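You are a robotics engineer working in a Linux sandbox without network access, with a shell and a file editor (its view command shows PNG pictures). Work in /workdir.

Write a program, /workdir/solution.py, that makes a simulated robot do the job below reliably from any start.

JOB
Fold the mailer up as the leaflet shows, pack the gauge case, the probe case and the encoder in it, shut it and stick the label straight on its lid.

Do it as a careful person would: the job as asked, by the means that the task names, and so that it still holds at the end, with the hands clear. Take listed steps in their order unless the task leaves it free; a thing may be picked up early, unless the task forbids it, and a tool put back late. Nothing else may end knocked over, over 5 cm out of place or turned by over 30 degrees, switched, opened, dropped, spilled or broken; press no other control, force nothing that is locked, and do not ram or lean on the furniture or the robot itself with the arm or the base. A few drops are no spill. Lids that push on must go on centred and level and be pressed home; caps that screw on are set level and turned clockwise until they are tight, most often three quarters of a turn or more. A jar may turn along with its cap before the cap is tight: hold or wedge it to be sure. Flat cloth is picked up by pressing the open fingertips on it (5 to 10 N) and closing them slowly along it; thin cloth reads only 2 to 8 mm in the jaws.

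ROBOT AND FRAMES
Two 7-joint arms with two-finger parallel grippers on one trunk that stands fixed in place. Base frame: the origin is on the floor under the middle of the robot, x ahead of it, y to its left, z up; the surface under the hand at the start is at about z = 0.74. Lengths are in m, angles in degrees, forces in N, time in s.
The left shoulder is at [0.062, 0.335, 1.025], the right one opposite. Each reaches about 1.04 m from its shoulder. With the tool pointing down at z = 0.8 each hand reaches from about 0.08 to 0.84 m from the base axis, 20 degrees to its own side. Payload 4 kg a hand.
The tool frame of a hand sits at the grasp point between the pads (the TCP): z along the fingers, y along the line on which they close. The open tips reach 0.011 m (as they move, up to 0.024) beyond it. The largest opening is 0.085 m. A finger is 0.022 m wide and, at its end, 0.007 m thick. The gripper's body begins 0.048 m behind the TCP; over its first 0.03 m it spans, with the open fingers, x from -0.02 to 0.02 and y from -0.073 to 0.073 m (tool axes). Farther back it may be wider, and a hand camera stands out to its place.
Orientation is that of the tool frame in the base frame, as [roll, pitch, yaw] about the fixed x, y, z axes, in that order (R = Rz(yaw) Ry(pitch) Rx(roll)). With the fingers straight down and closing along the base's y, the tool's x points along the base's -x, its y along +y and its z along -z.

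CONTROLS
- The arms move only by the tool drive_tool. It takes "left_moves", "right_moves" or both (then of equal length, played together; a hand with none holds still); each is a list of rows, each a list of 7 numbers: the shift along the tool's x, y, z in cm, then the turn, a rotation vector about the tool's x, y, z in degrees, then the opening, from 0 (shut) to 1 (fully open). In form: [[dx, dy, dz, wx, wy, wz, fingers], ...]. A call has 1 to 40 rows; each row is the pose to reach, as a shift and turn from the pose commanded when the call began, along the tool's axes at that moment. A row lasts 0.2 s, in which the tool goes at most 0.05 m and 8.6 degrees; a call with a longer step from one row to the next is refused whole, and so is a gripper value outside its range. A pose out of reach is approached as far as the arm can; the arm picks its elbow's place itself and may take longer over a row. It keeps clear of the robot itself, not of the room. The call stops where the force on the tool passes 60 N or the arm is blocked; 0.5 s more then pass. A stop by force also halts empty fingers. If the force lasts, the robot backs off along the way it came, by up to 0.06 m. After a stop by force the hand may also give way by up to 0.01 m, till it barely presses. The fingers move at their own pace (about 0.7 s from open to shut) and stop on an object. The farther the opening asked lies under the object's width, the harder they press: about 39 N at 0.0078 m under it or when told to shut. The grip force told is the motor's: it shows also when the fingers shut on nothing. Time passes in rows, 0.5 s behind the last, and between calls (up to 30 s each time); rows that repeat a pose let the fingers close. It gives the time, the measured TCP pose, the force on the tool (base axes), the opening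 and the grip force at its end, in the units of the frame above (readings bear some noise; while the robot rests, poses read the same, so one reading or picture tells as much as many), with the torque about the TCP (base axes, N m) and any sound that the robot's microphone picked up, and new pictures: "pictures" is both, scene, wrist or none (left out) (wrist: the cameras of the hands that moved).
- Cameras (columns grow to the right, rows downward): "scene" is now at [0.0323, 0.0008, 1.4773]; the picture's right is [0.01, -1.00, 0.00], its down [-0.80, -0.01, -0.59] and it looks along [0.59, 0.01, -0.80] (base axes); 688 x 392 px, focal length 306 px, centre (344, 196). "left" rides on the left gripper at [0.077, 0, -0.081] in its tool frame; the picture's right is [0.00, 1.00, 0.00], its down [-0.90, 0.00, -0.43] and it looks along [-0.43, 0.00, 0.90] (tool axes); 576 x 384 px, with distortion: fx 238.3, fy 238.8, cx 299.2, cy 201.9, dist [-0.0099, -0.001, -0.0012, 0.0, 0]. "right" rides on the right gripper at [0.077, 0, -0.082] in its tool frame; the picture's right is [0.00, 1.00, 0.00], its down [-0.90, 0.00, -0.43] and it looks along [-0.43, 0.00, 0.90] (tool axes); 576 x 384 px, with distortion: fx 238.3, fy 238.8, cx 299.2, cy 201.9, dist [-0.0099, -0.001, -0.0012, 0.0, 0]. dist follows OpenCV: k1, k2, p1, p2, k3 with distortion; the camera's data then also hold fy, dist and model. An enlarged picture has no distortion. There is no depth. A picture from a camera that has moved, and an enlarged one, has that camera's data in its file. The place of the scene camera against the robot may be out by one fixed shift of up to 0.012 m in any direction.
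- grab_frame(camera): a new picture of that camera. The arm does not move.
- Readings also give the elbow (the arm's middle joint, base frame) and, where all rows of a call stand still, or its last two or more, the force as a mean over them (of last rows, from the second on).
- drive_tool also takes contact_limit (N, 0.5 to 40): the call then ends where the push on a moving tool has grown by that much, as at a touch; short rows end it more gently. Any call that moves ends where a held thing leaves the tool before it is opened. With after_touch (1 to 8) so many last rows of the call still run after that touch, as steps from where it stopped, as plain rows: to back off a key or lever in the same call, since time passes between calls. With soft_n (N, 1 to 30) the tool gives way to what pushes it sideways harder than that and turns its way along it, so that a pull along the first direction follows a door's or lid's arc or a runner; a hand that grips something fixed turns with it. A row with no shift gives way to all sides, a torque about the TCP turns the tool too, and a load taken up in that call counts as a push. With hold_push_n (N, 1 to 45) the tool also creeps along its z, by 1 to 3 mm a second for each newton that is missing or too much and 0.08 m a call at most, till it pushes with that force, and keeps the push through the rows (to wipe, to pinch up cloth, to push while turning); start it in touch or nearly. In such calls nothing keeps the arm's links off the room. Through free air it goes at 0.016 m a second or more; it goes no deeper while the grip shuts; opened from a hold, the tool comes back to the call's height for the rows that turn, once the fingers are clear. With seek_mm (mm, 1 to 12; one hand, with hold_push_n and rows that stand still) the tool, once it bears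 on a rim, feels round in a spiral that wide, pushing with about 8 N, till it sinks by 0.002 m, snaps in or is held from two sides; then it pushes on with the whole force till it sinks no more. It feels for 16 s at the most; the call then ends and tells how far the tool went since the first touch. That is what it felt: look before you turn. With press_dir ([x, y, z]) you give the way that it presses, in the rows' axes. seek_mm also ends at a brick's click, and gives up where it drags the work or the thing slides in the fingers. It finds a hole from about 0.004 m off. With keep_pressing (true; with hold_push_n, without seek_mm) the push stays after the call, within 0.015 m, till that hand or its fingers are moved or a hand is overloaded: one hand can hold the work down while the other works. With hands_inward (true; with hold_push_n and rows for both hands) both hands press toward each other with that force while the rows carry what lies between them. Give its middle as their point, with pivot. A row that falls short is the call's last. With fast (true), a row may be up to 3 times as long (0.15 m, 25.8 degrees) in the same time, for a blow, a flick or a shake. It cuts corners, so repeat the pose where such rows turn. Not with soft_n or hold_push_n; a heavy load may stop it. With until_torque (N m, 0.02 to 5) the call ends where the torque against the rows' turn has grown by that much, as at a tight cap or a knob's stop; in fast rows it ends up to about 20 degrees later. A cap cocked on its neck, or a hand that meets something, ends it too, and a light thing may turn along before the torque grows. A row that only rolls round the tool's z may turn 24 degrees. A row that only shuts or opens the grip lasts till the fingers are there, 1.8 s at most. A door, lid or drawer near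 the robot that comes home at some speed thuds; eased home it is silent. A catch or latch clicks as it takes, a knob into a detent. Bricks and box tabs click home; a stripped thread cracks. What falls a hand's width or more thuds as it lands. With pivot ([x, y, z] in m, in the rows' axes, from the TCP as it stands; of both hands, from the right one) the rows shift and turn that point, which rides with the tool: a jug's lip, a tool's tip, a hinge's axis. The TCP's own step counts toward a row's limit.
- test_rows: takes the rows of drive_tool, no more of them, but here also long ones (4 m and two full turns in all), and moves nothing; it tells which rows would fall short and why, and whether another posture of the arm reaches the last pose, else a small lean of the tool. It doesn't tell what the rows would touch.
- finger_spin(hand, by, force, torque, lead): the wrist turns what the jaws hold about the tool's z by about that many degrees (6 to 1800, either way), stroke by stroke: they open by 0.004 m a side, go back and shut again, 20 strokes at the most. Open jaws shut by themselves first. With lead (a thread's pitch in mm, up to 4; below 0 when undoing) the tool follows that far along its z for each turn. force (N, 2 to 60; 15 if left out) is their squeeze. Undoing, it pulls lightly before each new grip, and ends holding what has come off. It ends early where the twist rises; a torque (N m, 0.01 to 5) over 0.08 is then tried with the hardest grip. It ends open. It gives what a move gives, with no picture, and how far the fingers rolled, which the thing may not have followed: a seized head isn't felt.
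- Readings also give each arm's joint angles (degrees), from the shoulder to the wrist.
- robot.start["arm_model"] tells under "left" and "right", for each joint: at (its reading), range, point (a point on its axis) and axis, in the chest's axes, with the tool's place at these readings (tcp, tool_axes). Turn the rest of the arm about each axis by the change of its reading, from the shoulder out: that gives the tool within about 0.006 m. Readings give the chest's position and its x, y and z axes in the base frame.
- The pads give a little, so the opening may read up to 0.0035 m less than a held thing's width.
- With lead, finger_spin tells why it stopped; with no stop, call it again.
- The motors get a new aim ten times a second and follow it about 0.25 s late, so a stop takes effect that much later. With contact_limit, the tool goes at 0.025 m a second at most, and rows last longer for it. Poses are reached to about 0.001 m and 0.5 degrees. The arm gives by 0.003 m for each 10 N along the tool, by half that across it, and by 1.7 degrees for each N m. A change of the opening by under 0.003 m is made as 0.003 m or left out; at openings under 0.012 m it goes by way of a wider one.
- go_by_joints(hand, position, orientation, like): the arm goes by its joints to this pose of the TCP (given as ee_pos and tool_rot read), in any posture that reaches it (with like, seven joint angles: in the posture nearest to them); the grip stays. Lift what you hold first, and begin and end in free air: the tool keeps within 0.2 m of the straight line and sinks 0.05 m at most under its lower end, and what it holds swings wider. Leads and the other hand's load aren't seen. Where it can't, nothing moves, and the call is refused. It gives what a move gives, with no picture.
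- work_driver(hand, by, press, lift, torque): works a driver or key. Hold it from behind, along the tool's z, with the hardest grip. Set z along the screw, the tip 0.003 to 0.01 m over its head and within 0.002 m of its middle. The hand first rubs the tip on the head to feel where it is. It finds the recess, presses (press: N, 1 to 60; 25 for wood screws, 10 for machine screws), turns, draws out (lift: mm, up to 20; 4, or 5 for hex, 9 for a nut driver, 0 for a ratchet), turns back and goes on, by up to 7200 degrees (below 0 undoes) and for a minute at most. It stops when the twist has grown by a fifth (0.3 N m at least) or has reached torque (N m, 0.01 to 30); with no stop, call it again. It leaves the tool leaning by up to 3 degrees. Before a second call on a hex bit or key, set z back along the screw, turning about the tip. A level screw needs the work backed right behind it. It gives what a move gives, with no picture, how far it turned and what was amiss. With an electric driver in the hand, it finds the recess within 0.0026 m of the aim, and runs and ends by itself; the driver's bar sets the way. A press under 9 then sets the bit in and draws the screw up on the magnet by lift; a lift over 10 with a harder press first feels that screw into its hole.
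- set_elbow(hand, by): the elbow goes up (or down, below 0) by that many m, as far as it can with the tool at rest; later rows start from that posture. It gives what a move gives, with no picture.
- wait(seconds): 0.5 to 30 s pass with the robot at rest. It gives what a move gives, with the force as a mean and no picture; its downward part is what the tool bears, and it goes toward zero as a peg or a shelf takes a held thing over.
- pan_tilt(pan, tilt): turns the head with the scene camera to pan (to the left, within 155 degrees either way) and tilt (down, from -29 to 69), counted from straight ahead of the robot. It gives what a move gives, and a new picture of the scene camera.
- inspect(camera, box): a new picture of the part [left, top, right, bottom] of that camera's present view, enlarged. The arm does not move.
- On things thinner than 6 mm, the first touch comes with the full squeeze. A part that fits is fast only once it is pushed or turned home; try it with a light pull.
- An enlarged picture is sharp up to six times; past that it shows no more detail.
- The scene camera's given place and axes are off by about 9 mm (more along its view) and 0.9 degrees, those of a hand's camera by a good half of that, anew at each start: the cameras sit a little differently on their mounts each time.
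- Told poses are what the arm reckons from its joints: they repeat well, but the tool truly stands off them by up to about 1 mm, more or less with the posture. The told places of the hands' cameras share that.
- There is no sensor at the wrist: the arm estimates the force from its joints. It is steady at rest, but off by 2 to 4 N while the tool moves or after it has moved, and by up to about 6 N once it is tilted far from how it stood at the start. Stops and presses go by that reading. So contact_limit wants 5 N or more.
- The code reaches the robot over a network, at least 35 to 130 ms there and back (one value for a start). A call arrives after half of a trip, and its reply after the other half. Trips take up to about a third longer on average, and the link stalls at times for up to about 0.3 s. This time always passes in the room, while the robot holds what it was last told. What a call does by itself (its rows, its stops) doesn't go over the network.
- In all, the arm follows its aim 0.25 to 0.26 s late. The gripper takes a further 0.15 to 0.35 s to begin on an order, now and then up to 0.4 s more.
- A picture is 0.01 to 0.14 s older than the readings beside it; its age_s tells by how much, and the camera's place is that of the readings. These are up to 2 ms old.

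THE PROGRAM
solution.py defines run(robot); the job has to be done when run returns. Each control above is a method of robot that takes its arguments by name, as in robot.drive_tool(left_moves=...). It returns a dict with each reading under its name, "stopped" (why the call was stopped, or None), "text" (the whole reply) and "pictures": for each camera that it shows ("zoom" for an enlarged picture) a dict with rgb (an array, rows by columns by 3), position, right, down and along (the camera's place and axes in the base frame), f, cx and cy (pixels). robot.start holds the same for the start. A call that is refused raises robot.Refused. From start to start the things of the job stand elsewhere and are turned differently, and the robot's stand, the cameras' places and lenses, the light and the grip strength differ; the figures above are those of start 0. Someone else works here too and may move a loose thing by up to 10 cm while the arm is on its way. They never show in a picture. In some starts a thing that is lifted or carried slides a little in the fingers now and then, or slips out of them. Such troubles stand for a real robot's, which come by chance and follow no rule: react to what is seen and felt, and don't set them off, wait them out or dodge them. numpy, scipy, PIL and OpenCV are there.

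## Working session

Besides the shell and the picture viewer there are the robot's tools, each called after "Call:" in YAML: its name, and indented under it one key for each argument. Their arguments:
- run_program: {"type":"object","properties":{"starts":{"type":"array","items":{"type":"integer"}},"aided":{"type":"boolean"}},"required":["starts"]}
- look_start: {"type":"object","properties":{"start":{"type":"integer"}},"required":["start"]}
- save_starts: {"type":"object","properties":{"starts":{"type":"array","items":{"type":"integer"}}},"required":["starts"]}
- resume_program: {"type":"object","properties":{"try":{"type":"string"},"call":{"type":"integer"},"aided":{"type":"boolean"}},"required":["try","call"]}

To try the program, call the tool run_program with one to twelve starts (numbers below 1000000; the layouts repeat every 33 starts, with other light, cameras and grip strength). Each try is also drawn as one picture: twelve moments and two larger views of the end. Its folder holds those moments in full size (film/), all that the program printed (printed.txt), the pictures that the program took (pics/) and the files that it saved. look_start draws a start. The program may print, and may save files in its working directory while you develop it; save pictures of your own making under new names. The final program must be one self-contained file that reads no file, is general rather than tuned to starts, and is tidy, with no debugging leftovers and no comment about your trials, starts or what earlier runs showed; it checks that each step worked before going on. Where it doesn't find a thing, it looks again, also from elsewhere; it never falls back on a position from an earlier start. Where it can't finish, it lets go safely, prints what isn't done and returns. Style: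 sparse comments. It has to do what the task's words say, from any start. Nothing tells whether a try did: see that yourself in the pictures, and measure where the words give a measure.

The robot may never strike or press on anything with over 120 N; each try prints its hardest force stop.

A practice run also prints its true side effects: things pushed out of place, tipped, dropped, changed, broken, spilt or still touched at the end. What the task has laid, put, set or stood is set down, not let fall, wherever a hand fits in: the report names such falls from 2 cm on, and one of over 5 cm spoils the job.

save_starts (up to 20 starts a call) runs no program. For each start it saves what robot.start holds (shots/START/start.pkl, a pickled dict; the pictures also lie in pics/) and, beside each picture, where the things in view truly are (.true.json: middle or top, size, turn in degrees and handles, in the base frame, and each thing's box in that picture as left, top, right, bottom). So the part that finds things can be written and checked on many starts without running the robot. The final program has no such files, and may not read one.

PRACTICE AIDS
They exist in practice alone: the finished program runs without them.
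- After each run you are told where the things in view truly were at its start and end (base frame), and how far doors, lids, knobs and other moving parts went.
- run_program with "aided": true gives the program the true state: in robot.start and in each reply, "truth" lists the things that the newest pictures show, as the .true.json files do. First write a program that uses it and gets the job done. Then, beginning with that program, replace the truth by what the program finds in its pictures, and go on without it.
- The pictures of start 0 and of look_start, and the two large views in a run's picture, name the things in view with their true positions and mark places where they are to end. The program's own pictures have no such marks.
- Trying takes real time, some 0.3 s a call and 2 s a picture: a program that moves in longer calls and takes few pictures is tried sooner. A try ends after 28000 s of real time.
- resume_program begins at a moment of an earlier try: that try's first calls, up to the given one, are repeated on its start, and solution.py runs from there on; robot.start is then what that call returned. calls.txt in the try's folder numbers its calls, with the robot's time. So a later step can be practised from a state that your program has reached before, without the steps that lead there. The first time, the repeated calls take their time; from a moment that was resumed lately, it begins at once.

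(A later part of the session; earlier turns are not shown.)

```bash
cd /workdir; cat src/a_head.py src/b_arm.py
```

```text
"""Fold a roll-end mailer, pack three things in it, shut it and label it.

Base-frame lengths are in metres. Lengths in the mailer's own frame are in millimetres:
X to its right, Y toward its lid, Z up from the table.
"""
import re
from collections import defaultdict

import cv2
import numpy as np
from scipy.optimize import least_squares
from scipy.spatial.transform import Rotation

TABLE = 0.74
TIP = 24.0
X, Y, Z = np.eye(3)
HAND = {-1: 'left', 1: 'right'}


class Failed(Exception):
    """A step that could not be completed."""


def sin(degrees):
    return np.sin(np.radians(degrees))


def cos(degrees):
    return np.cos(np.radians(degrees))


def unit(v):
    return np.asarray(v, float) / np.linalg.norm(v)


def wrap(degrees, period=360):
    return (degrees + period / 2) % period - period / 2


def heading(v):
    return np.degrees(np.arctan2(v[1], v[0]))


def turn(axis, degrees):
    return Rotation.from_rotvec(unit(axis) * degrees, degrees=True).as_matrix()


def aim(z, x):
    """Tool axes with the fingers along z and the camera's side toward x."""
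    z = unit(z)
    y = unit(np.cross(z, x))
    return np.column_stack([np.cross(y, z), y, z])


def lean(x, y, camera):
    """Tool axes with the wrist leaning by x degrees toward +X and by y toward +Y."""
    return aim([-np.tan(np.radians(x)), -np.tan(np.radians(y)), -1], camera)


def tip_reach(gap):
    """How far the fingertips stand beyond the TCP at this opening, in mm."""
    return np.sqrt(57.5 ** 2 - (gap / 2 - 5.6) ** 2) - 33.2


def between(a, b, count):
    """count poses (position, axes, opening) that lead evenly from a to b."""
    swing = Rotation.from_matrix(a[1].T @ b[1]).as_rotvec()
    return [(a[0] + (b[0] - a[0]) * t, a[1] @ Rotation.from_rotvec(swing * t).as_matrix(), a[2] + (b[2] - a[2]) * t)
            for t in np.arange(1, count + 1) / count]


def rows_needed(a, b, step, swing):
    angle = np.degrees(Rotation.from_matrix(a[1].T @ b[1]).magnitude())
    return max(1, int(np.ceil(max(np.linalg.norm(b[0] - a[0]) / step, angle / swing) - 1e-6)))


def densify(path, step=0.03, swing=10):
    poses = [path[0]]
    for pose in path[1:]:
        poses += between(poses[-1], pose, rows_needed(poses[-1], pose, step, swing))
    return poses


def shifted(pose, by=0, grip=None):
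    return pose[0] + by, pose[1], pose[2] if grip is None else grip


class Chain:
    """Kinematics of one arm in the base frame, for choosing postures."""

    def __init__(self, start, hand):
        model = start['arm_model'][hand]
        chest, origin = np.array(start['chest axes']).T, np.array(start['chest position'])
        self.q0, self.limits = np.radians(model['at']), np.radians(model['range'])
        self.points = np.array(model['point']) @ chest.T + origin
        self.axes = np.array([unit(chest @ axis) for axis in model['axis']])
        self.tcp = chest @ model['tcp'] + origin
        self.tool = Rotation.from_matrix(chest @ np.array(model['tool_axes']).T).as_matrix()
        self.shoulder = self.points[1]
        self.side = np.sign(self.shoulder[1])

    def forward(self, q):
        R, t = np.tile(np.eye(3), (len(q), 1, 1)), np.zeros((len(q), 3))
        points, axes = [], []
        for point, axis, change in zip(self.points, self.axes, (q - self.q0).T):
            points.append(R @ point + t)
            axes.append(R @ axis)
            R = R @ Rotation.from_rotvec(np.outer(change, axis)).as_matrix()
            t = points[-1] - R @ point
        return R @ self.tcp + t, R @ self.tool, np.stack(points, 1), np.stack(axes, 1)

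    def solve(self, q, pose, rounds):
        for _ in range(rounds):
            p, R, points, axes = self.forward(q)
            error = np.hstack([pose[0] - p, 0.25 * Rotation.from_matrix(pose[1] @ R.transpose(0, 2, 1)).as_rotvec()])
            J = np.concatenate([np.cross(axes, p[:, None] - points), 0.25 * axes], 2)
            dq = (J @ np.linalg.solve(J.transpose(0, 2, 1) @ J + 1e-4 * np.eye(6), error[..., None]))[..., 0]
            q = q + dq / np.maximum(1, np.abs(dq).max(1, keepdims=True) / 0.4)
        p, R, points, _ = self.forward(q)
        return q, np.linalg.norm(pose[0] - p, axis=1) + 0.1 * np.linalg.norm(R - pose[1], axis=(1, 2)), points[:, 3]

    def strain(self, q, elbow):
        """How near postures are to joint limits, a straight wrist or an awkward elbow."""
        def over(v):
            return np.maximum(v, 0) ** 2
        room = np.degrees(np.minimum(q - self.limits[:, 0], self.limits[:, 1] - q))
        out = elbow[:, 1] * self.side
        return (2 * over(1 - room / [20, 20, 20, 20, 20, 10, 20]).sum(1) + 2 * over(1 - np.abs(q[:, 5]) / 0.44)
                + over((out - (0.40 if self.side > 0 else 0.60)) / 0.04) + over((0.2 - out) / 0.05)
                + over((1.10 - elbow[:, 2]) / 0.06) + 0.1 * (q[:, 2] + 0.3) ** 2 + 0.02 * q[:, 4] ** 2)

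    def track(self, q, path):
        """The worst strain along a path from each of the postures q, and the postures at its end."""
        worst = np.zeros(len(q))
        for pose in densify(path):
            q, miss, elbow = self.solve(q, pose, 3)
            worst = np.maximum(worst, self.strain(q, elbow) + 1000 * np.maximum(miss - 0.001, 0))
        return worst, q

    def postures(self, pose):
        swing = -self.side * np.radians(heading(pose[0] - self.shoulder))
        q = np.array([[swing + 0.7 * w, 0.8, w, 1.4, a, b, c] for w in np.arange(-1.5, 1.1, 0.3)
                      for a, b in ((0, 1), (0, -1), (1.5, 1), (-1.5, 1)) for c in (-1.6, 1.6)])
        q, miss, _ = self.solve(q, pose, 20)
        q = wrap(q[miss < 0.002], 2 * np.pi)
        flipped = q * [1, 1, 1, 1, 1, -1, 1]
        flipped[:, [4, 6]] -= np.pi * np.sign(q[:, [4, 6]])
        q = np.vstack([q, flipped])
        return q[((q > self.limits[:, 0]) & (q < self.limits[:, 1])).all(1)]

    def best(self, path):
        """The least strain with which a path can be followed, and the posture to begin it in."""
        q = self.postures(path[0])
        if not len(q):
            return np.inf, None
        worst, _ = self.track(q, path)
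        return worst.min(), q[worst.argmin()]

    def within_reach(self, pose):
        """The pose, drawn level toward the shoulder until the wrist reaches it."""
        arm = pose[0] - 0.31 * pose[1][:, 2] - self.shoulder
        spare = np.sqrt(max(0.69 ** 2 - arm[2] ** 2, 0)) - np.hypot(*arm[:2])
        return shifted(pose, min(spare, 0) * unit(arm * [1, 1, 0]))

    def resting(self, pose):
        """The pose moved to where the arm has room to change its posture."""
        return self.within_reach((np.array([0.48, 0.28 * self.side, 1.06]) + 0.12 * pose[1][:, 2] * [1, 1, 0], *pose[1:]))


class Rig:
    """The robot, moved through absolute poses (position, axes, opening)."""

    def __init__(self, robot):
        self.robot = robot
        self.state = dict(robot.start)
        self.chain = {hand: Chain(robot.start, hand) for hand in HAND.values()}
        self.aimed = {hand: (*self.measured(hand), min(1.0, self.gap(hand) / 85)) for hand in HAND.values()}
        self.clicks = 0

    def measured(self, hand):
        angles = self.state[hand + '_tool_rot']
        return np.array(self.state[hand + '_ee_pos']), Rotation.from_euler('xyz', angles, degrees=True).as_matrix()

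    def force(self, hand):
        return np.array(self.state[hand + '_wrist_force'])

    def gap(self, hand):
        return 1000 * self.state[hand + '_finger_gap']

    def call(self, control, **arguments):
        reply = getattr(self.robot, control)(**arguments)
        self.state.update(reply)
        self.clicks += str(reply.get('heard')).count('click')
        if reply.get('heard'): TRACE(self, 'sound', reply['heard'])
        return reply

    def resync(self, hand):
        self.aimed[hand] = (*self.measured(hand), self.aimed[hand][2])

    def move(self, paths, step=0.03, swing=8.0, dwell=0, **options):
        """Play {hand: poses} together; returns why the motion was stopped, or None."""
        rows = {hand: [self.aimed[hand]] for hand in paths}
        for keys in zip(*paths.values()):
            count = max(rows_needed(rows[hand][-1], key, step, swing) for hand, key in zip(paths, keys))
            for hand, key in zip(paths, keys):
                rows[hand] += between(rows[hand][-1], key, count)
        rows = {hand: poses[1:] + poses[-1:] * dwell for hand, poses in rows.items()}
        while any(rows.values()):
            for hand, poses in rows.items():
                p0, R0, _ = self.aimed[hand]
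                options[hand + '_moves'] = [
                    [*(100 * R0.T @ (p - p0)).tolist(), *Rotation.from_matrix(R0.T @ R).as_rotvec(degrees=True).tolist(),
                     float(np.clip(grip, 0, 1))] for p, R, grip in poses[:40]]
            stopped = self.call('drive_tool', **options)['stopped']
            slipped = stopped and 'left the tool' in stopped and re.search(r'row (\d+)', stopped)
            done = max(1, int(slipped.group(1))) if slipped else 40
            for hand, poses in rows.items():
                self.aimed[hand] = poses[:done][-1]
                if stopped or 'hold_push_n' in options or np.linalg.norm(self.measured(hand)[0] - self.aimed[hand][0]) > 0.03:
                    self.resync(hand)
                    TRACE(self, hand, stopped, poses[:done][-1])
                rows[hand] = poses[done:]
            if stopped and not slipped:
                return stopped
            for hand, poses in rows.items():
                if poses and rows_needed(self.aimed[hand], poses[0], 0.049, 8.5) > 1:
                    return 'fell short'
        return None

    def go(self, hand, *path, **options):
        return self.move({hand: path}, **options)

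    def grip(self, hand, opening, dwell=1):
        self.go(hand, shifted(self.aimed[hand], grip=opening), dwell=dwell)

    def rise(self, hand, height):
        pose = self.aimed[hand]
        return self.chain[hand].within_reach(shifted(pose, max(0, height - pose[0][2]) * Z))

    def approach(self, hand, path, height=0.93, via=()):
        """Bring the hand from above to the first pose of a path, in a posture that suits all of it."""
        chain = self.chain[hand]
        top = chain.within_reach(shifted(path[0], max(0, height - path[0][0][2]) * Z))
        up = self.rise(hand, height)
        least, _ = chain.best(path)
        if least > 30:
            raise Failed(f'the {hand} arm cannot reach its work')
        q = np.radians([self.state[hand + '_joint angles']])
        for route in self.routes(up, top, via):
            if chain.track(q, [self.aimed[hand], *route, *path])[0][0] < least + 0.5:
                TRACE(self, hand, 'direct %.1f' % least)
                return self.travel(hand, *route, path[0])
        rest = chain.resting(top)
        cost, q = chain.best([rest, *via, top, *path])
        TRACE(self, hand, 'by joints %.1f %.1f' % (least, cost))
        if cost > 30:
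            raise Failed(f'the {hand} arm cannot reach its work')
        self.travel(hand, up, chain.resting(up))
        self.take_posture(hand, q)
        self.travel(hand, rest, *via, top, path[0])

    def take_posture(self, hand, q, halvings=3):
        position, axes = (part[0] for part in self.chain[hand].forward(q[None])[:2])
        try:
            self.call('go_by_joints', hand=hand, position=position.tolist(), like=np.degrees(q).tolist(),
                      orientation=Rotation.from_matrix(axes).as_euler('xyz', degrees=True).tolist())
        except self.robot.Refused:
            TRACE(self, hand, f'refused {np.round(self.state[hand + "_joint angles"])} {np.round(np.degrees(q))}')
            if not halvings:
                raise Failed(f'the {hand} arm cannot change its posture')
            self.take_posture(hand, (q + np.radians(self.state[hand + '_joint angles'])) / 2, halvings - 1)
            self.take_posture(hand, q, halvings - 1)
        self.resync(hand)

    @staticmethod
    def routes(up, top, via):
        """Ways from one raised pose to another, with the wrist turning either way round."""
        yield [up, *via, top]
        first = via[0] if via else top
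        twist = wrap(heading(first[1][:, 0]) - heading(up[1][:, 0]))
        twist -= 360 * np.sign(twist)
        if abs(twist) < 280:
            level = first[1].T @ turn(Z, twist) @ up[1]
            tilt = Rotation.from_matrix(level).as_rotvec()
            yield [up, *((up[0] + (first[0] - up[0]) * t,
                          turn(Z, twist * (t - 1)) @ first[1] @ Rotation.from_rotvec(tilt * (1 - t)).as_matrix(), first[2])
                         for t in (0.25, 0.5, 0.75)), *via, top]

    def travel(self, hand, *path):
        """Move through free air, and make sure that the hand got there."""
        stopped = self.go(hand, *path, step=0.045)
        if not stopped and np.linalg.norm(self.measured(hand)[0] - path[-1][0]) > 0.003:
            TRACE(self, hand, 'travel missed', path[-1])
            self.resync(hand)
            stopped = self.go(hand, path[-1])
        if stopped or np.linalg.norm(self.measured(hand)[0] - path[-1][0]) > 0.006:
            raise Failed(f'the {hand} arm did not get through ({stopped})')

    def stand_clear(self, *hands):
        """Take hands up and aside, out of the scene camera's view."""
        for hand in hands or HAND.values():
            chain, now = self.chain[hand], self.aimed[hand]
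            place = np.array([0.42, 0.36 * chain.side, 1.10])
            if np.linalg.norm(now[0] - place) > 0.01:
                q = np.radians([self.state[hand + '_joint angles']])
                poses = [(place, lean(0, 0, turn(Z, heading(now[1][:, 0]) + twist) @ X), now[2]) for twist in (0, -30, 30, -60, 60)]
                poses.append(chain.within_reach((place, *now[1:])))
                up = self.rise(hand, 0.95)
                self.travel(hand, up, min(poses, key=lambda pose: round(chain.track(q, [now, up, pose])[0][0])))

    def downward(self, hand):
        """The way to drive a hand for a plumb push. The slant makes up for the way the arm gives."""
        return 0.27 * unit((self.chain[hand].shoulder - self.aimed[hand][0]) * [1, 1, 0]) - Z

    def press(self, hand, newtons, deepest=0.028):
        """Bear down from where the hand touches."""
        slant, depth, more = self.downward(hand), 0, newtons / 2200
        while more > 0.001:
            self.go(hand, shifted(self.aimed[hand], more * slant), step=0.005)
            depth += more
            more = min((newtons - self.force(hand)[2]) / 1800, deepest - depth)
        return depth * slant
```

```bash
cd /workdir; cat src/c_model.py src/dev.py src/t1.py
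```

```text
class Panel:
    """A flap of the mailer: a point on its crease, and unit vectors outward, along the crease and to its inner face."""

    def __init__(self, origin, out, side, normal):
        self.origin, self.out, self.side, self.normal = origin, out, side, normal

    def at(self, out, side=0.0, normal=0.0):
        return self.origin + out * self.out + side * self.side + normal * self.normal

    def next(self, length, fold):
        return Panel(self.at(length), self.out * cos(fold) + self.normal * sin(fold), self.side,
                     self.normal * cos(fold) - self.out * sin(fold))

    def beside(self, width, fold):
        return Panel(self.origin, self.side, self.out, self.normal).next(width, fold)

    def behind(self, out, side, axes):
        """Where the shut fingertips are when they touch the outer face there."""
        return self.at(out, side, -1.5 - np.abs(self.normal @ axes[:, :2]) @ [11, 7.5])

    def slab(self, shape):
        """The corners of the panel's two faces."""
        shape = np.array(shape, float)
        return np.array([self.at(shape[:, :1], shape[:, 1:], face) for face in (-1.5, 1.5)])


def wall(end, fold, side=1):
    """The front (-1) or back (1) wall."""
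    return Panel(1.5 * Z, end * Y, side * X, Z).next(66.4, fold)


def ear(end, side, wall_fold, fold):
    return wall(end, wall_fold, side).beside(104.9, fold)


def lid(fold, side=1, wall_fold=90):
    return wall(1, wall_fold, side).next(75, fold)


def side_wall(side, fold):
    return Panel(1.5 * Z, side * X, Y, Z).next(108.4, fold)


def mirrored(*half):
    return [*half, *((out, -side) for out, side in half[::-1])]


def rectangle(length, width):
    return mirrored((-length / 2, width / 2), (length / 2, width / 2))


def slabs(folds):
    """The mailer's panels, for the angles of its creases in degrees."""
    top = lid(folds['lid'], 1, folds['back'])
    found = [Panel(1.5 * Z, Y, X, Z).slab(rectangle(132.8, 216.8)),
             wall(-1, folds['front']).slab([(65, 0), *mirrored((68, -7), (75, -10.5), (75, -104.9), (0, -104.9))]),
             wall(1, folds['back']).slab(mirrored((0, 104.9), (75, 104.9))),
             top.slab(mirrored((0, 97), (129.8, 97))),
             top.next(129.8, folds['tuck']).slab(mirrored((0, 90.3), (47, 90.3), (61, 84), (68, 70)))]
    for side, name in HAND.items():
        outer = side_wall(side, folds[name + ' outer'])
        ridge = outer.next(75, folds[name + ' ridge'])
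        found += [outer.slab(mirrored((0, 67.5), (75, 67.5))),
                  ridge.slab(mirrored((0, 63.6), (6.7, 63.6))),
                  ridge.next(6.7, folds[name + ' inner']).slab(mirrored((0, 63.6), (71.2, 61))),
                  lid(folds['lid'], side, folds['back']).beside(97, folds[name + ' wing']).slab(
                      [(0, 1.5), (21.2, 8.8), (31.2, 15.8), (48.8, 35.1), (63, 56.6), (63, 101), (0, 122.6)])]
        found += [ear(end, side, folds[place], folds[f'{name} {place} ear']).slab(
            [(0, 2), (56, 2), (60.6, 7), (60.6, 56.5), (37.5, 69.7), (0, 73)]) for end, place in ((-1, 'front'), (1, 'back'))]
    return found


class Frame:
    """A place and heading on the table, with its own axes in millimetres."""

    def __init__(self, x, y, yaw):
        self.origin, self.yaw, self.axes = np.array([x, y, TABLE]), yaw, turn(Z, yaw)

    def point(self, local):
        local = np.asarray(local, float)
        return self.origin + local @ self.axes.T[:local.shape[-1]] / 1000

    def local(self, point):
        return 1000 * (np.asarray(point) - self.origin) @ self.axes

    def tip(self, local, axes, gap=0.0):
        """The tool pose that has the point between the fingertips there."""
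        return self.point(local - tip_reach(gap) * axes[:, 2]), self.axes @ axes, gap / 85

    def toward(self, other, part):
        return Frame(*(self.origin + part * (other.origin - self.origin))[:2], self.yaw + part * wrap(other.yaw - self.yaw))

    def near(self, other, millimetres, degrees, period=360):
        return np.linalg.norm(self.local(other.origin)) < millimetres and abs(wrap(other.yaw - self.yaw, period)) < degrees


class Thing:
    """One of the three things to pack: its size, and its place and tilt in the mailer."""

    HEIGHT = 17.0

    def __init__(self, name, length, width, slot, tilt):
        self.name, self.length, self.width, self.slot, self.tilt = name, length, width, slot, tilt

    def outline(self, place, margin=0):
        return place.point(rectangle(self.length + 2 * margin, self.width + 2 * margin))


THINGS = (Thing('gauge case', 90, 50, -58, 20), Thing('probe case', 100, 36, 66, -20), Thing('encoder', 60, 40, 7, 0))
FLAT = [slab[1] for slab in slabs(defaultdict(float))]
def TRACE(rig, hand, what, pose=None):
    print('   >', hand[0], what, '' if pose is None else np.round(1000*(rig.measured(hand)[0]-pose[0])).tolist())
def truth(r): return {t['name']:t for t in r.get('truth',[])}
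def project0(pic,P):
    d=np.asarray(P,float)-pic['position']; z=d@pic['along']
    return np.stack([pic['cx']+pic['f']*(d@pic['right'])/z, pic['cy']+pic['f']*(d@pic['down'])/z],-1)
def box_from_truth(r, old=None):
    T=truth(r)
    if 'mailer' not in T: return old
    m=T['mailer']; a=m['yaw']
    P={'mailer front wall':(0,-66.4),'mailer back wall':(0,66.4),'mailer left outer wall':(-108.4,0),'mailer right outer wall':(108.4,0)}
    for n,s in (('left',-1),('right',1)):
        o=T.get(f'mailer {n} outer wall')
        if o and abs(o['now'])<3: P[f'mailer {n} wall top']=(s*183.4,0); P[f'mailer {n} inner wall']=(s*190.1,0)
    P={k:v for k,v in P.items() if k in T}
    A=np.array(list(P.values())+[(0,0)])/1000; Q=np.array([T[k]['pivot'][:2] for k in P]+[m['centre'][:2]])
    fit=least_squares(lambda v:np.r_[(A@turn(Z,v[2])[:2,:2].T+v[:2]-Q).ravel(),(v[2]-a)*.001],[*m['centre'][:2],a]).x
    return Frame(*fit)
def look(rig,tag='',cam='scene',r=None):
    r=r or rig.robot.grab_frame(camera=cam); T=truth(r); m=T.get('mailer',{})
    A={n[7:]:t['now'] for n,t in T.items() if 'now' in t}
    F=' '.join(h[0].upper()+str(np.round(rig.force(h)).astype(int).tolist()).replace(' ','') for h in HAND.values() if np.linalg.norm(rig.force(h))>3.5)
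    print(' ',tag,f"t{rig.state['time']:.0f}",F,m.get('centre',[0,0])[:2],m.get('yaw'),m.get('tilt') or '',' '.join(f"{''.join(w[0] for w in k.split()) if k!='lid' else k}={v:.0f}" for k,v in sorted(A.items()) if abs(v)>1.5 and not ((k.endswith('ear') and 83<v<92.5) or ('wall' in k and 87.5<v<92.5)))); return r
def qs(rig): print('   q',*[f"{h[0]}{np.round(rig.state[h+'_joint angles']).astype(int).tolist()} ey{rig.state[h+'_elbow'][1]:.2f}" for h in HAND.values()])
SHOTS=[]
def zoom(rig,B,tag='',size=260,c=(0,30,70)):
    r=look(rig,tag); pic=r['pictures']['scene']; u,v=project0(pic,B.point(c)); w=size*pic['f']/900
    z=rig.robot.inspect(camera='scene',box=[int(u-w),int(v-w*.57),int(u+w),int(v+w*.57)])['pictures']['zoom']['rgb'].copy()
    cv2.putText(z,str(tag),(5,22),0,0.7,(255,0,0),2); SHOTS.append(z)
    n=len(SHOTS); im=np.zeros((392*((n+2)//3),688*3,3),np.uint8)
    for i,t in enumerate(SHOTS): im[392*(i//3):392*(i//3)+t.shape[0],688*(i%3):688*(i%3)+t.shape[1]]=t[:392,:688]
    cv2.imwrite('shots.png',cv2.resize(im,None,fx=.7,fy=.7,interpolation=cv2.INTER_AREA)[...,::-1]); return r
def tipnow(rig,B,h): p,R=rig.measured(h); return B.local(p+R[:,2]*tip_reach(rig.gap(h))/1000).round(1).tolist()


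def resume(robot,box=None,pressed=(),shut=('left','right')):
    rig=Rig(robot); f=Folder(rig,TruthEyes(rig),box_from_truth(look(rig,'resume'),box))
    for h in shut: rig.aimed[h]=shifted(rig.aimed[h],grip=0.)
    for h in pressed: f.pressed[h]=0.016*(0.27*unit((rig.chain[h].shoulder-rig.aimed[h][0])*[1,1,0])-Z)*0
    return rig,f




def peek(rig,B,cam,c,size,tag=''):
    pic=rig.robot.grab_frame(camera=cam)['pictures'][cam]; P=B.point(c); u,v=project0(pic,P); w=size/1000*pic['f']/((P-pic['position'])@pic['along'])
    H,W=pic['rgb'].shape[:2]; h=w*H/W; u=np.clip(u,w,W-w); v=np.clip(v,h,H-h)
    z=rig.robot.inspect(camera=cam,box=[int(u-w),int(v-h),int(u+w),int(v+h)])['pictures']['zoom']['rgb'].copy()
    cv2.putText(z,str(tag),(5,22),0,0.7,(255,0,0),2); SHOTS.append(z)
    n=len(SHOTS); im=np.zeros((392*((n+2)//3),688*min(n,3),3),np.uint8)
    for i,t in enumerate(SHOTS): im[392*(i//3):392*(i//3)+t.shape[0],688*(i%3):688*(i%3)+t.shape[1]]=t[:392,:688]
    cv2.imwrite('shots.png',cv2.resize(im,None,fx=.7,fy=.7,interpolation=cv2.INTER_AREA)[...,::-1])
def lab(rig,tag,B=None):
    r=rig.robot.grab_frame(camera='scene'); t=truth(r).get('label')
    print(' ',tag,'g',round(rig.gap('right'),1),np.round(rig.force('right')@B.axes).astype(int).tolist(),np.round(tipnow(rig,B,'right')).astype(int).tolist(),t and (B.local(t['centre']).round().astype(int).tolist(),round(t['yaw']-B.yaw),t['tilt'],t['foot_top_z']))
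import pickle
DATA=[]
def framed(rig,cam,pts,tag,save_full=False):
    r=rig.robot.grab_frame(camera=cam); pic=r['pictures'][cam]; H,W=pic['rgb'].shape[:2]
    uv=project0(pic,pts); lo=np.clip(uv.min(0),0,[W,H]); hi=np.clip(uv.max(0),0,[W,H])
    z=rig.robot.inspect(camera=cam,box=[int(lo[0]),int(lo[1]),int(hi[0]),int(hi[1])])
    st={k:v for k,v in rig.state.items() if k not in('pictures','text','truth','arm_model')}
    d=dict(tag=tag,cam=cam,zoom=z['pictures']['zoom'],full=pic,truth=truth(r),state=st)
    pickle.dump(d,open(f'd{len(DATA):03d}.pkl','wb')); DATA.append(tag); return r

import sys
class TruthEyes:
    def __init__(s,rig): s.rig=rig; s.r=None; s.T={}
    def blank(s):
        s.r=framed(s.rig,'scene',[(x,y,.74) for x in (.3,.92) for y in (-.55,.6)],'all'); s.t=s.rig.state['time']; s.T.update(truth(s.r)); return box_from_truth(s.r)
    def label(s): t=s.T['label']; return Frame(*t['centre'][:2],t['yaw'])
    def things(s,things):
        if s.t<s.rig.state['time']: s.blank()
        return {k:Frame(*s.T[k.name]['centre'][:2],s.T[k.name]['yaw']) for k in things}
    def track(s,box):
        tag=sys._getframe(2).f_code.co_name
        r=framed(s.rig,'scene',box.point([(-290,-150,0),(290,-150,0),(-200,340,90),(200,340,90),(0,70,290)]),tag); look(s.rig,tag,r=r); s.T.update(truth(r))
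        return box_from_truth(r,box)
    def edge(s):
        pic=s.r['pictures']['scene']; xs=np.arange(.55,0.2,-.002); ys=np.arange(.35,-.3,-.004)
        P=np.stack(np.broadcast_arrays(xs[:,None],ys[None],.74),-1); uv=project0(pic,P).astype('f4')
        g=np.median(cv2.remap(pic['rgb'],uv[...,0],uv[...,1],cv2.INTER_LINEAR).mean(2),1); return xs[np.argmin(g[3:]-g[:-3])+1]

import builtins,os
def print(*a):
    if os.path.exists('/workdir/dry.py') and 'dry' in sys.modules: return builtins.print(*a)
    with open('log.txt','a') as f: builtins.print(*a,file=f)
def ang(rig,B,hand,tag):
    T={}
    for c in ('scene',hand): T.update(truth(rig.robot.grab_frame(camera=c)))
    print(tag,tipnow(rig,B,hand),rig.gap(hand),np.round(rig.force(hand)).tolist(),[T.get(f'mailer {hand} {k}',{}).get('now') for k in('outer wall','wall top','inner wall')])

def run(robot):
    rig=Rig(robot); eyes=TruthEyes(rig)
    rig.call('pan_tilt',pan=0,tilt=50)
    if rig.state['left_elbow'][1]>.39: rig.call('set_elbow',hand='left',by=.2); qs(rig)
    rig.stand_clear(); qs(rig)
    eyes.blank(); a=Arranger(rig,eyes,eyes.edge()); box=a.prepare(); zoom(rig,box,'ready',420)
    f=Folder(rig,eyes,box); f.fold_tray(); zoom(rig,f.box,'tray'); f.fold_lid(); rig.stand_clear(); f.relocate(); zoom(rig,f.box,'lid')
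    Packer(rig,eyes,a,f.box).pack(); rig.stand_clear(); f.relocate(); zoom(rig,f.box,'packed',200)
    f.shut_lid(); rig.stand_clear(); f.relocate()
    L=Labeller(rig); eyes.blank(); L.take(eyes.label(),f.box); L.stick(f.box); rig.stand_clear(); f.relocate()
```

```bash
cd /workdir; cat src/d_fold.py
```

```text
class Folder:
    """The strokes that fold the mailer. One hand holds its bottom down while the other works."""

    def __init__(self, rig, eyes, box):
        self.rig, self.eyes, self.box = rig, eyes, box
        self.pressed = {}

    def relocate(self):
        self.box = self.eyes.track(self.box)

    def hold(self, hand, x, y, axes, newtons=28, height=0.93):
        rig = self.rig
        touch = 3 + np.abs(axes[2, :2]) @ [11, 4]
        path = [self.box.tip((x, y, touch) - back * axes[:, 2], axes) for back in (100, 4, 0)]
        rig.approach(hand, path, height)
        rig.go(hand, *path[1:])
        self.pressed[hand] = rig.press(hand, newtons)
        self.relocate()

    def release(self, hand, back=0.10):
        rig = self.rig
        touching = shifted(rig.aimed[hand], -self.pressed.pop(hand))
        rig.go(hand, touching, shifted(touching, 0.004 * Z), step=0.01)
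        rig.go(hand, shifted(touching, -back * touching[1][:, 2]))

    def pry_front_wall(self):
        rig, axes = self.rig, lean(0, 0, -Y)
        rig.approach('right', [self.box.tip((25, -165, 60), axes), self.box.tip((25, -60, 60), axes)])
        self.hold('left', 25, 100, lean(-22, 15, -X))
        box = self.box
        rig.go('right', box.tip((25, -160, 8), axes), box.tip((25, -160, -3), axes), step=0.02)
        arc = [wall(-1, a).at(68, 25) - (0, 11, 4.5 + 0.4 * max(0, a - 40)) for a in (0, 5, 10, 20, 30, 40, 50, 60)]
        arc += [wall(-1, a).behind(55, 25, axes) for a in (80, 90)]
        rig.go('right', box.tip(arc[0], axes), step=0.006)
        rig.go('right', *(box.tip(p, axes) for p in arc[1:]), step=0.008)
        look(rig, 'pried')
        rig.go('right', box.tip((25, -150, 50), axes), box.tip((25, -150, 95), axes))
        self.relocate()

    def crack_back_crease(self):
        """With the back wall held down, swing the bottom up by the front wall."""
        rig, box = self.rig, self.box

        def pinch(swing, slope, gap=0.0, out=50, aside=0):
            hinge = np.array([25, 66.4 - 132.8 * cos(swing), 1.5 + 132.8 * sin(swing)])
            along, across = np.array([0, -cos(slope), sin(slope)]), np.array([0, sin(slope), cos(slope)])
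            return box.tip(hinge + out * along + aside * across, aim(-along, -X), gap)

        take = [pinch(0, 65, 70, 110, -12), pinch(0, 65, 70, 48, -12), pinch(0, 65, 30, 48, 0), pinch(0, 65)]
        up = [pinch(swing, 65 + swing / 2) for swing in range(10, 81, 10)]
        rig.approach('right', take + up, 0.88)
        rig.go('right', *take[1:], dwell=2, step=0.02); look(rig, f"pinched {rig.gap('right')}"); qs(rig)
        rig.go('right', *up, step=0.015); zoom(rig, box, 'swung')
        rig.go('right', *up[-2:2:-1], step=0.015)
        self.release('left', 0.05)
        rig.go('left', rig.chain['left'].within_reach(shifted(rig.aimed['left'], np.array([0, 0.20, 0.12]))))
        rig.go('right', *up[2::-1], pinch(0, 55), step=0.015)
        rig.go('right', pinch(0, 55, 50), pinch(0, 55, 50), pinch(0, 55, 50, 110))
        self.relocate()

    def fold_back_wall(self):
        """Carry the lid up by its wing, slide down its back and press the wall over."""
        rig = self.rig
        self.hold('right', 35, -34, lean(15, -18, -Y))
        box, axes = self.box, turn(Z, 30) @ lean(-50, 0, Y)

        def carry(wall_fold, lid_fold=0, aside=0):
            panel = lid(lid_fold, 1, wall_fold)
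            return box.tip(panel.at(104, -160 - aside, -12) + 22 * axes[:, 2], axes)

        def behind(panel, out, side, x, y):
            return box.tip(panel.behind(out, side, lean(x, y, Y)), lean(x, y, Y))

        up = [shifted(carry(14, 0, 45), 0.04 * Z), carry(14, 0, 40), carry(14), *(carry(a) for a in range(20, 101, 10))]
        down = [behind(wall(1, 102), *key) for key in ((160, -125, -42, 8), (130, -90, -32, 12), (95, -60, -22, 15), (60, -35, -12, 16))]
        over = [behind(wall(1, a), 58, -35, -12, 20) for a in (115, 130, 145, 160)]
        out = [behind(lid(-25, 1, 112), 30, -60, -22, 15), behind(lid(-22, 1, 106), 70, -100, -35, 10),
               carry(98, -22), carry(80, -30), carry(80, -30, 45)]
        rig.approach('left', up + down + over + out)
        rig.go('left', *up[1:], step=0.02)
        rig.go('left', *down, *over, step=0.015)
        rig.press('left', 40); look(rig, 'pressed')
        rig.go('left', *over[::-1], *out, step=0.015)
        self.release('right', 0.09); self.relocate()

    def fold_front_wall(self):
        rig = self.rig
        self.hold('right', 45, 30, lean(20, -5, -Y), height=0.87)
        box, axes = self.box, lean(0, -15, -Y)

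        def under(fold, away=0):
            return box.tip(wall(-1, fold).at(75, -30, -1.5) + axes @ (11 + away, 0, 20), axes)

        def behind(fold):
            tool = lean(np.interp(fold, [75, 120], [0, -20]), np.interp(fold, [75, 120], [-15, 0]), -Y)
            return box.tip(wall(-1, fold).behind(np.interp(fold, [75, 125, 160], [55, 62, 52]), -30, tool), tool)

        up = [shifted(under(30, 20), 0.06 * Z), under(30, 20), *(under(a) for a in range(30, 71, 10))]
        over = [behind(a) for a in range(85, 161, 15)]
        rig.approach('left', up + over)
        rig.go('left', *up[1:], *over, step=0.015); look(rig, 'over')
        rig.press('left', 22); look(rig, 'pressed')
        rig.go('left', *over[::-1], box.tip((-30, -105, 60), axes), box.tip((-30, -115, 110), axes), step=0.02)
        self.relocate()

    def fold_ear(self, end, side):
        """Sweep an ear round until it lies against the inside of its wall."""
        rig, box, hand = self.rig, self.box, HAND[side]

        def behind(fold, flex=0):
            x, y = (15, 0) if end < 0 else (np.interp(fold, [15, 80], [50, 15]), np.interp(fold, [0, 60], [0, -10]))
            tool = lean(side * x, y, -Y)
            return box.tip(ear(end, side, 85 - flex, fold).behind(48, np.interp(fold, [0, 90], [30, 13]), tool), tool)

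        if end < 0:
            entry = [shifted(behind(-58), 0.085 * Z), behind(-58), behind(-40)]
        else:
            entry = [box.tip((side * x, 128, z), lean(side * tilt, 0, -Y)) for x, z, tilt in ((195, 90, 40), (185, 40, 44), (140, 32, 50))]
        sweep = [behind(fold, np.interp(fold, [90, 170], [0, 4])) for fold in range(-25, 171, 15)]
        back = [behind(fold) for fold in range(150, 69, -20)]
        rig.approach(hand, entry + sweep + back, 0.87)
        rig.go(hand, *entry[1:], step=0.02)
        rig.go(hand, *sweep, step=0.015, dwell=1); look(rig, 'swept')
        rig.go(hand, *back, shifted(back[-1], box.axes @ (0.03 * side, 0, 0.095)))
        self.relocate()

    def nudge_walls(self, side):
        """A crease stops short of its rest on the side it comes from, so let both walls come from inside."""
        rig, box, hand = self.rig, self.box, HAND[side]
        axes = lean(side * 15, 0, -Y)
        front = [box.tip(p, axes) for p in ((side * 60, -105, 110), (side * 60, -105, 55), wall(-1, 99, side).behind(56, 60, axes))]
        rig.approach(hand, front, 0.87)
        rig.go(hand, *front[1:], *front[1::-1], step=0.02)
        axes = lean(side * 45, -5, -Y)

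        def behind(wall_fold, lid_fold, aside=0):
            return box.tip(lid(lid_fold, side, wall_fold).at(152, 97 + aside, -12) + 22 * axes[:, 2], axes)

        back = [behind(60, -32, 90), behind(60, -32), behind(75, -30), behind(90, -25), behind(90, -5), behind(90, 14)]
        rig.approach(hand, back, 0.90)
        rig.go(hand, *back[1:], step=0.02); look(rig,'lid pushed')
        rig.go(hand, behind(90, 0), behind(82, -8), behind(82, -8, 110), step=0.012)
        self.relocate()

    def pry_side(self, side):
        """Lift the edge of a side flap off the table by friction, so far that it stays up."""
        rig, box, hand = self.rig, self.box, HAND[side]
        axes = lean(0, 0, side * X)
        entry = [(272, 60), (272, 8), (271, -1)]
        arc = [(190 + 65 * cos(a), 65 * sin(a) - 1 - 0.3 * max(0, a - 35)) for a in (0, 5, 10, 20, 30, 40, 50, 60)]
        path = [box.tip((side * (x + 11), 0, z), axes) for x, z in (*entry, *arc, (205, 52), (265, 45), (275, 90))]
        rig.approach(hand, path, 0.87)
        rig.go(hand, *path[1:3], step=0.02)
        rig.go(hand, path[3], step=0.006)
        rig.go(hand, *path[4:-2], step=0.008); look(rig, 'pried')
        rig.go(hand, *path[-2:])
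        self.relocate()

    def roll_side(self, side):
        """Raise a side flap, roll it over the ears between the jaws and press its tabs home with the palm."""
        rig, box, hand = self.rig, self.box, HAND[side]

        def leading(x, z, gap=0.0, tilt=42):
            """The pose with the inner fingertip at this X and Z."""
            middle = side * (x + gap / 2 * cos(tilt)), 0, z - gap / 2 * sin(tilt)
            return box.tip(middle, lean(side * tilt, 0, -Y), gap)

        def astride(tilt, depth, slack=0.0):
            """The pose with the fingertips on both legs of the fold, this far below its ridge."""
            middle = side * (105 - depth * sin(tilt)), 0, 78 - depth * cos(tilt)
            return box.tip(middle, lean(side * tilt, 0, -Y), 9.5 + slack + 2 * depth * sin(tilt) / cos(tilt))

        up = [leading(*key) for key in ((275, 90, 0, 18), (275, 12, 0, 18), (240, 13, 0, 31), (215, 22, 0, 38), (203, 32, 0, 41), (192, 51), (178, 68),
                                        (160, 81, 20), (140, 90, 40), (122, 94, 40), (106, 94.5, 40), (92, 88, 40), (84, 78, 38))]
        over = [astride(*key) for key in ((36, 22), (29, 28), (22, 37), (15, 49), (10, 61), (6, 61), (3, 59), (0, 57, 4.5), (0, 66, 4.5))]
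        rig.approach(hand, up + over, 0.87)
        rig.go(hand, up[1])
        self.stroke(hand, *up[2:]); look(rig, 'up')
        self.stroke(hand, *over, dwell=1); look(rig, 'over')
        rig.grip(hand, 10.5 / 85)
        clicks = rig.clicks
        ang(rig,box,hand,'0'); peek(rig,box,hand,(105*side,0,50),70)
        for k in range(12):
            if rig.clicks > clicks or rig.force(hand)[2] > 35:
                break
            rig.go(hand, shifted(rig.aimed[hand], 0.004 * rig.downward(hand)), step=0.002); ang(rig,box,hand,k)
        peek(rig,box,hand,(105*side,0,50),70); peek(rig,box,'scene',(105*side,0,50),90)
        for k in range(4):
            if rig.clicks > clicks: break
            rig.go(hand, shifted(rig.aimed[hand], 0.003*(k>0) * rig.downward(hand), 7/85), step=0.002); ang(rig,box,hand,f'p{k}')
        look(rig, f'latch {tipnow(rig,box,hand)}')
        rig.resync(hand)
        rig.grip(hand, 0.25)
        rig.go(hand, shifted(rig.aimed[hand], 0.12 * Z))
        self.relocate()

    def bend_wing(self, side):
        """Take a wing by its top edge and turn it forward."""
        rig, box, hand = self.rig, self.box, HAND[side]

        def pinch(fold, gap=0.0, height=82):
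            wing = lid(0, side, 89).beside(97, fold)
            slope = wing.side + 0.2 * wing.out
            return box.tip(wing.at(42, 82) + (height - 82) * slope, aim(-slope, wing.out), gap)

        take = [pinch(0, 60, 135), pinch(0, 60), pinch(0)]
        bend = [pinch(fold) for fold in range(15, 106, 15)]
        out = [pinch(80), pinch(58), pinch(58, 40), pinch(58, 40, 135)]
        rig.approach(hand, take + bend + out, 0.98)
        rig.go(hand, *take[1:], dwell=5); look(rig, f"pinched {rig.gap(hand)}")
        rig.go(hand, *bend); look(rig, f'bent {rig.gap(hand)}')
        rig.go(hand, *out[:3], dwell=3)
        rig.go(hand, out[3])
        self.relocate()

    def crease_wing(self, side):
        """Pinch a wing flat on the lid, so that it springs back square."""
        rig, box, hand = self.rig, self.box, HAND[side]
        axes, crease = lean(side * 50, 0, side * X), lid(0, side, 89).beside(97, 0)

        def jaws(out, lead, trail=-10.0, height=62):
            """The pose with the pads this far in front of the lid."""
            return box.tip(crease.at(out, height, (lead + trail) / 2), axes, lead - trail)

        entry = [jaws(72, 34, height=150), jaws(70, 34, height=70)]
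        sweep = [jaws(40, 34), jaws(24, 42), jaws(6, 44), jaws(-10, 40), jaws(-22, 30), jaws(-27, 14, -5), jaws(-27, 2, 2)]
        out = [jaws(-26, 26, -6), jaws(0, 40, -6, 75), jaws(70, 40, -6, 125)]
        rig.approach(hand, entry + sweep + out, 0.96)
        rig.go(hand, entry[1])
        self.stroke(hand, *sweep[:-1])
        rig.go(hand, sweep[-1], dwell=5); look(rig, f'pinch {rig.gap(hand):.1f}')
        rig.go(hand, *out, step=0.015)
        self.relocate()

    def bend_tuck(self):
        """Take the tuck flap by its edge and bend it forward."""
        rig, box = self.rig, self.box

        def pinch(lid_fold, fold, gap=0.0, back=0):
            flap = lid(lid_fold, 1, 89).next(129.8, fold)
            slope = unit(flap.out + 0.8 * X)
            return box.tip(flap.at(38, 30) + back * slope, aim(-slope, X), gap)

        take = [pinch(0, 0, 70, 70), pinch(0, 0, 70), pinch(0, 0)]
        bend = [pinch(-fold / 6, fold) for fold in range(10, 101, 10)]
        out = [pinch(-10, 75), pinch(-3, 55), pinch(-3, 55, 50), pinch(-3, 55, 50, 70)]
        rig.approach('right', take + bend + out, 1.05)
        rig.go('right', *take[1:], dwell=5); look(rig, f"pinched {rig.gap('right')}")
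        rig.go('right', *bend, step=0.015); look(rig, 'bent')
        rig.go('right', *out[:3], step=0.015, dwell=3)
        rig.go('right', out[3])
        self.relocate()

    def jaws(self, front, back):
        """The pose with the fingertips at these two points, one before the other."""
        across = unit(back - front)
        return self.box.tip((front + back) / 2, aim(np.cross(across, X), X), np.linalg.norm(back - front))

    def on_tuck(self, lid_fold, fold, out, gap):
        front = lid(lid_fold, 1, 89).next(129.8, fold).at(out, 0, -1.5)
        return self.jaws(front, front + gap * Y)

    def crease_tuck(self, most=145):
        rig = self.rig
        curl = [self.on_tuck(*key) for key in ((-2, 50, 48, 75), (8, 63, 48, 75), (12, 80, 48, 72), (10, 100, 47, 58),
                                               (6, 120, 45, 44), (2, most, 42, 3 + 42 * sin(most)))]
        entry = shifted(curl[0], 0.025 * Z)
        out = [self.on_tuck(0, 120, 45, 55), self.on_tuck(0, 90, 45, 60), shifted(self.on_tuck(0, 90, 45, 60), 0.04 * Z)]
        rig.approach('right', [entry, *curl, *out], 1.02)
        self.stroke('right', *curl); look(rig, 'curled')
        rig.go('right', *out, step=0.015)
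        self.relocate()

    def shut_lid(self):
        """Curl the tuck flap between the jaws, steer it in behind the front wall and press the lid down."""
        rig, box = self.rig, self.box

        def astride(lid_fold, fold, out):
            top = lid(lid_fold, 1, 89)
            return self.jaws(top.next(129.8, fold).at(out, 0, -1.5), top.at(129.8 - out, 0, -1.5))

        def on_lid(lid_fold, gap, slope, deeper=0):
            back = lid(lid_fold, 1, 89).at(88, 0, deeper - 1.5)
            return self.jaws(back - gap * np.array([0, cos(slope), sin(slope)]), back)

        curl = [shifted(self.on_tuck(0, 80, 46, 70), 0.03 * Z), *(self.on_tuck(*key) for key in (
            (0, 80, 46, 70), (2, 98, 46, 56), (4, 112, 45, 45), (10, 122, 44, 40)))]
        carry = [astride(a, 122, 42) for a in (28, 38, 48, 58, 66)]
        press = [on_lid(68, 62, 25), on_lid(74, 72, 15), on_lid(82, 75, 8), on_lid(90, 75, 0), on_lid(90, 75, 0, 5), on_lid(90, 75, 0, 10)]
        rig.approach('right', curl + carry + press, 1.02)
        self.stroke('right', *curl[1:], *carry, *press); look(rig, 'pressed')
        rig.go('right', press[-3], shifted(press[-3], 0.02 * Z), step=0.005); look(rig, 'off')
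        rig.go('right', shifted(press[-3], 0.15 * Z)); zoom(rig, box, 'free', 200, (0, 0, 80))

    def stroke(self, hand, *path, limit=32, **options):
        if self.rig.go(hand, *path, step=0.01, contact_limit=limit, **options):
            raise Failed('a fold met more resistance than it should')


    def fold_tray(self):
        self.pry_front_wall()
        self.crack_back_crease()
        self.fold_back_wall()
        self.fold_front_wall()
        self.fold_ear(-1, -1)
        self.fold_ear(1, -1)
        self.release('right', 0.15)
        self.hold('left', -35, -2, lean(-15, -4, -X), height=0.9)
        self.fold_ear(-1, 1)
        self.fold_ear(1, 1)
        self.nudge_walls(1)
        self.pry_side(1)
        self.roll_side(1)
        self.release('left', 0.15)
        self.hold('right', 35, -2, lean(15, -4, X), height=0.9)
        self.pry_side(-1)
        self.roll_side(-1)

    def fold_lid(self):
        self.bend_wing(-1)
        self.crease_wing(-1)
        self.release('right', 0.15)
        self.hold('left', -25, 0, lean(-5, -20, -Y), height=0.96)
        self.bend_wing(1)
        self.crease_wing(1)
        self.bend_tuck()
        self.crease_tuck()
        self.release('left', 0.15)
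```

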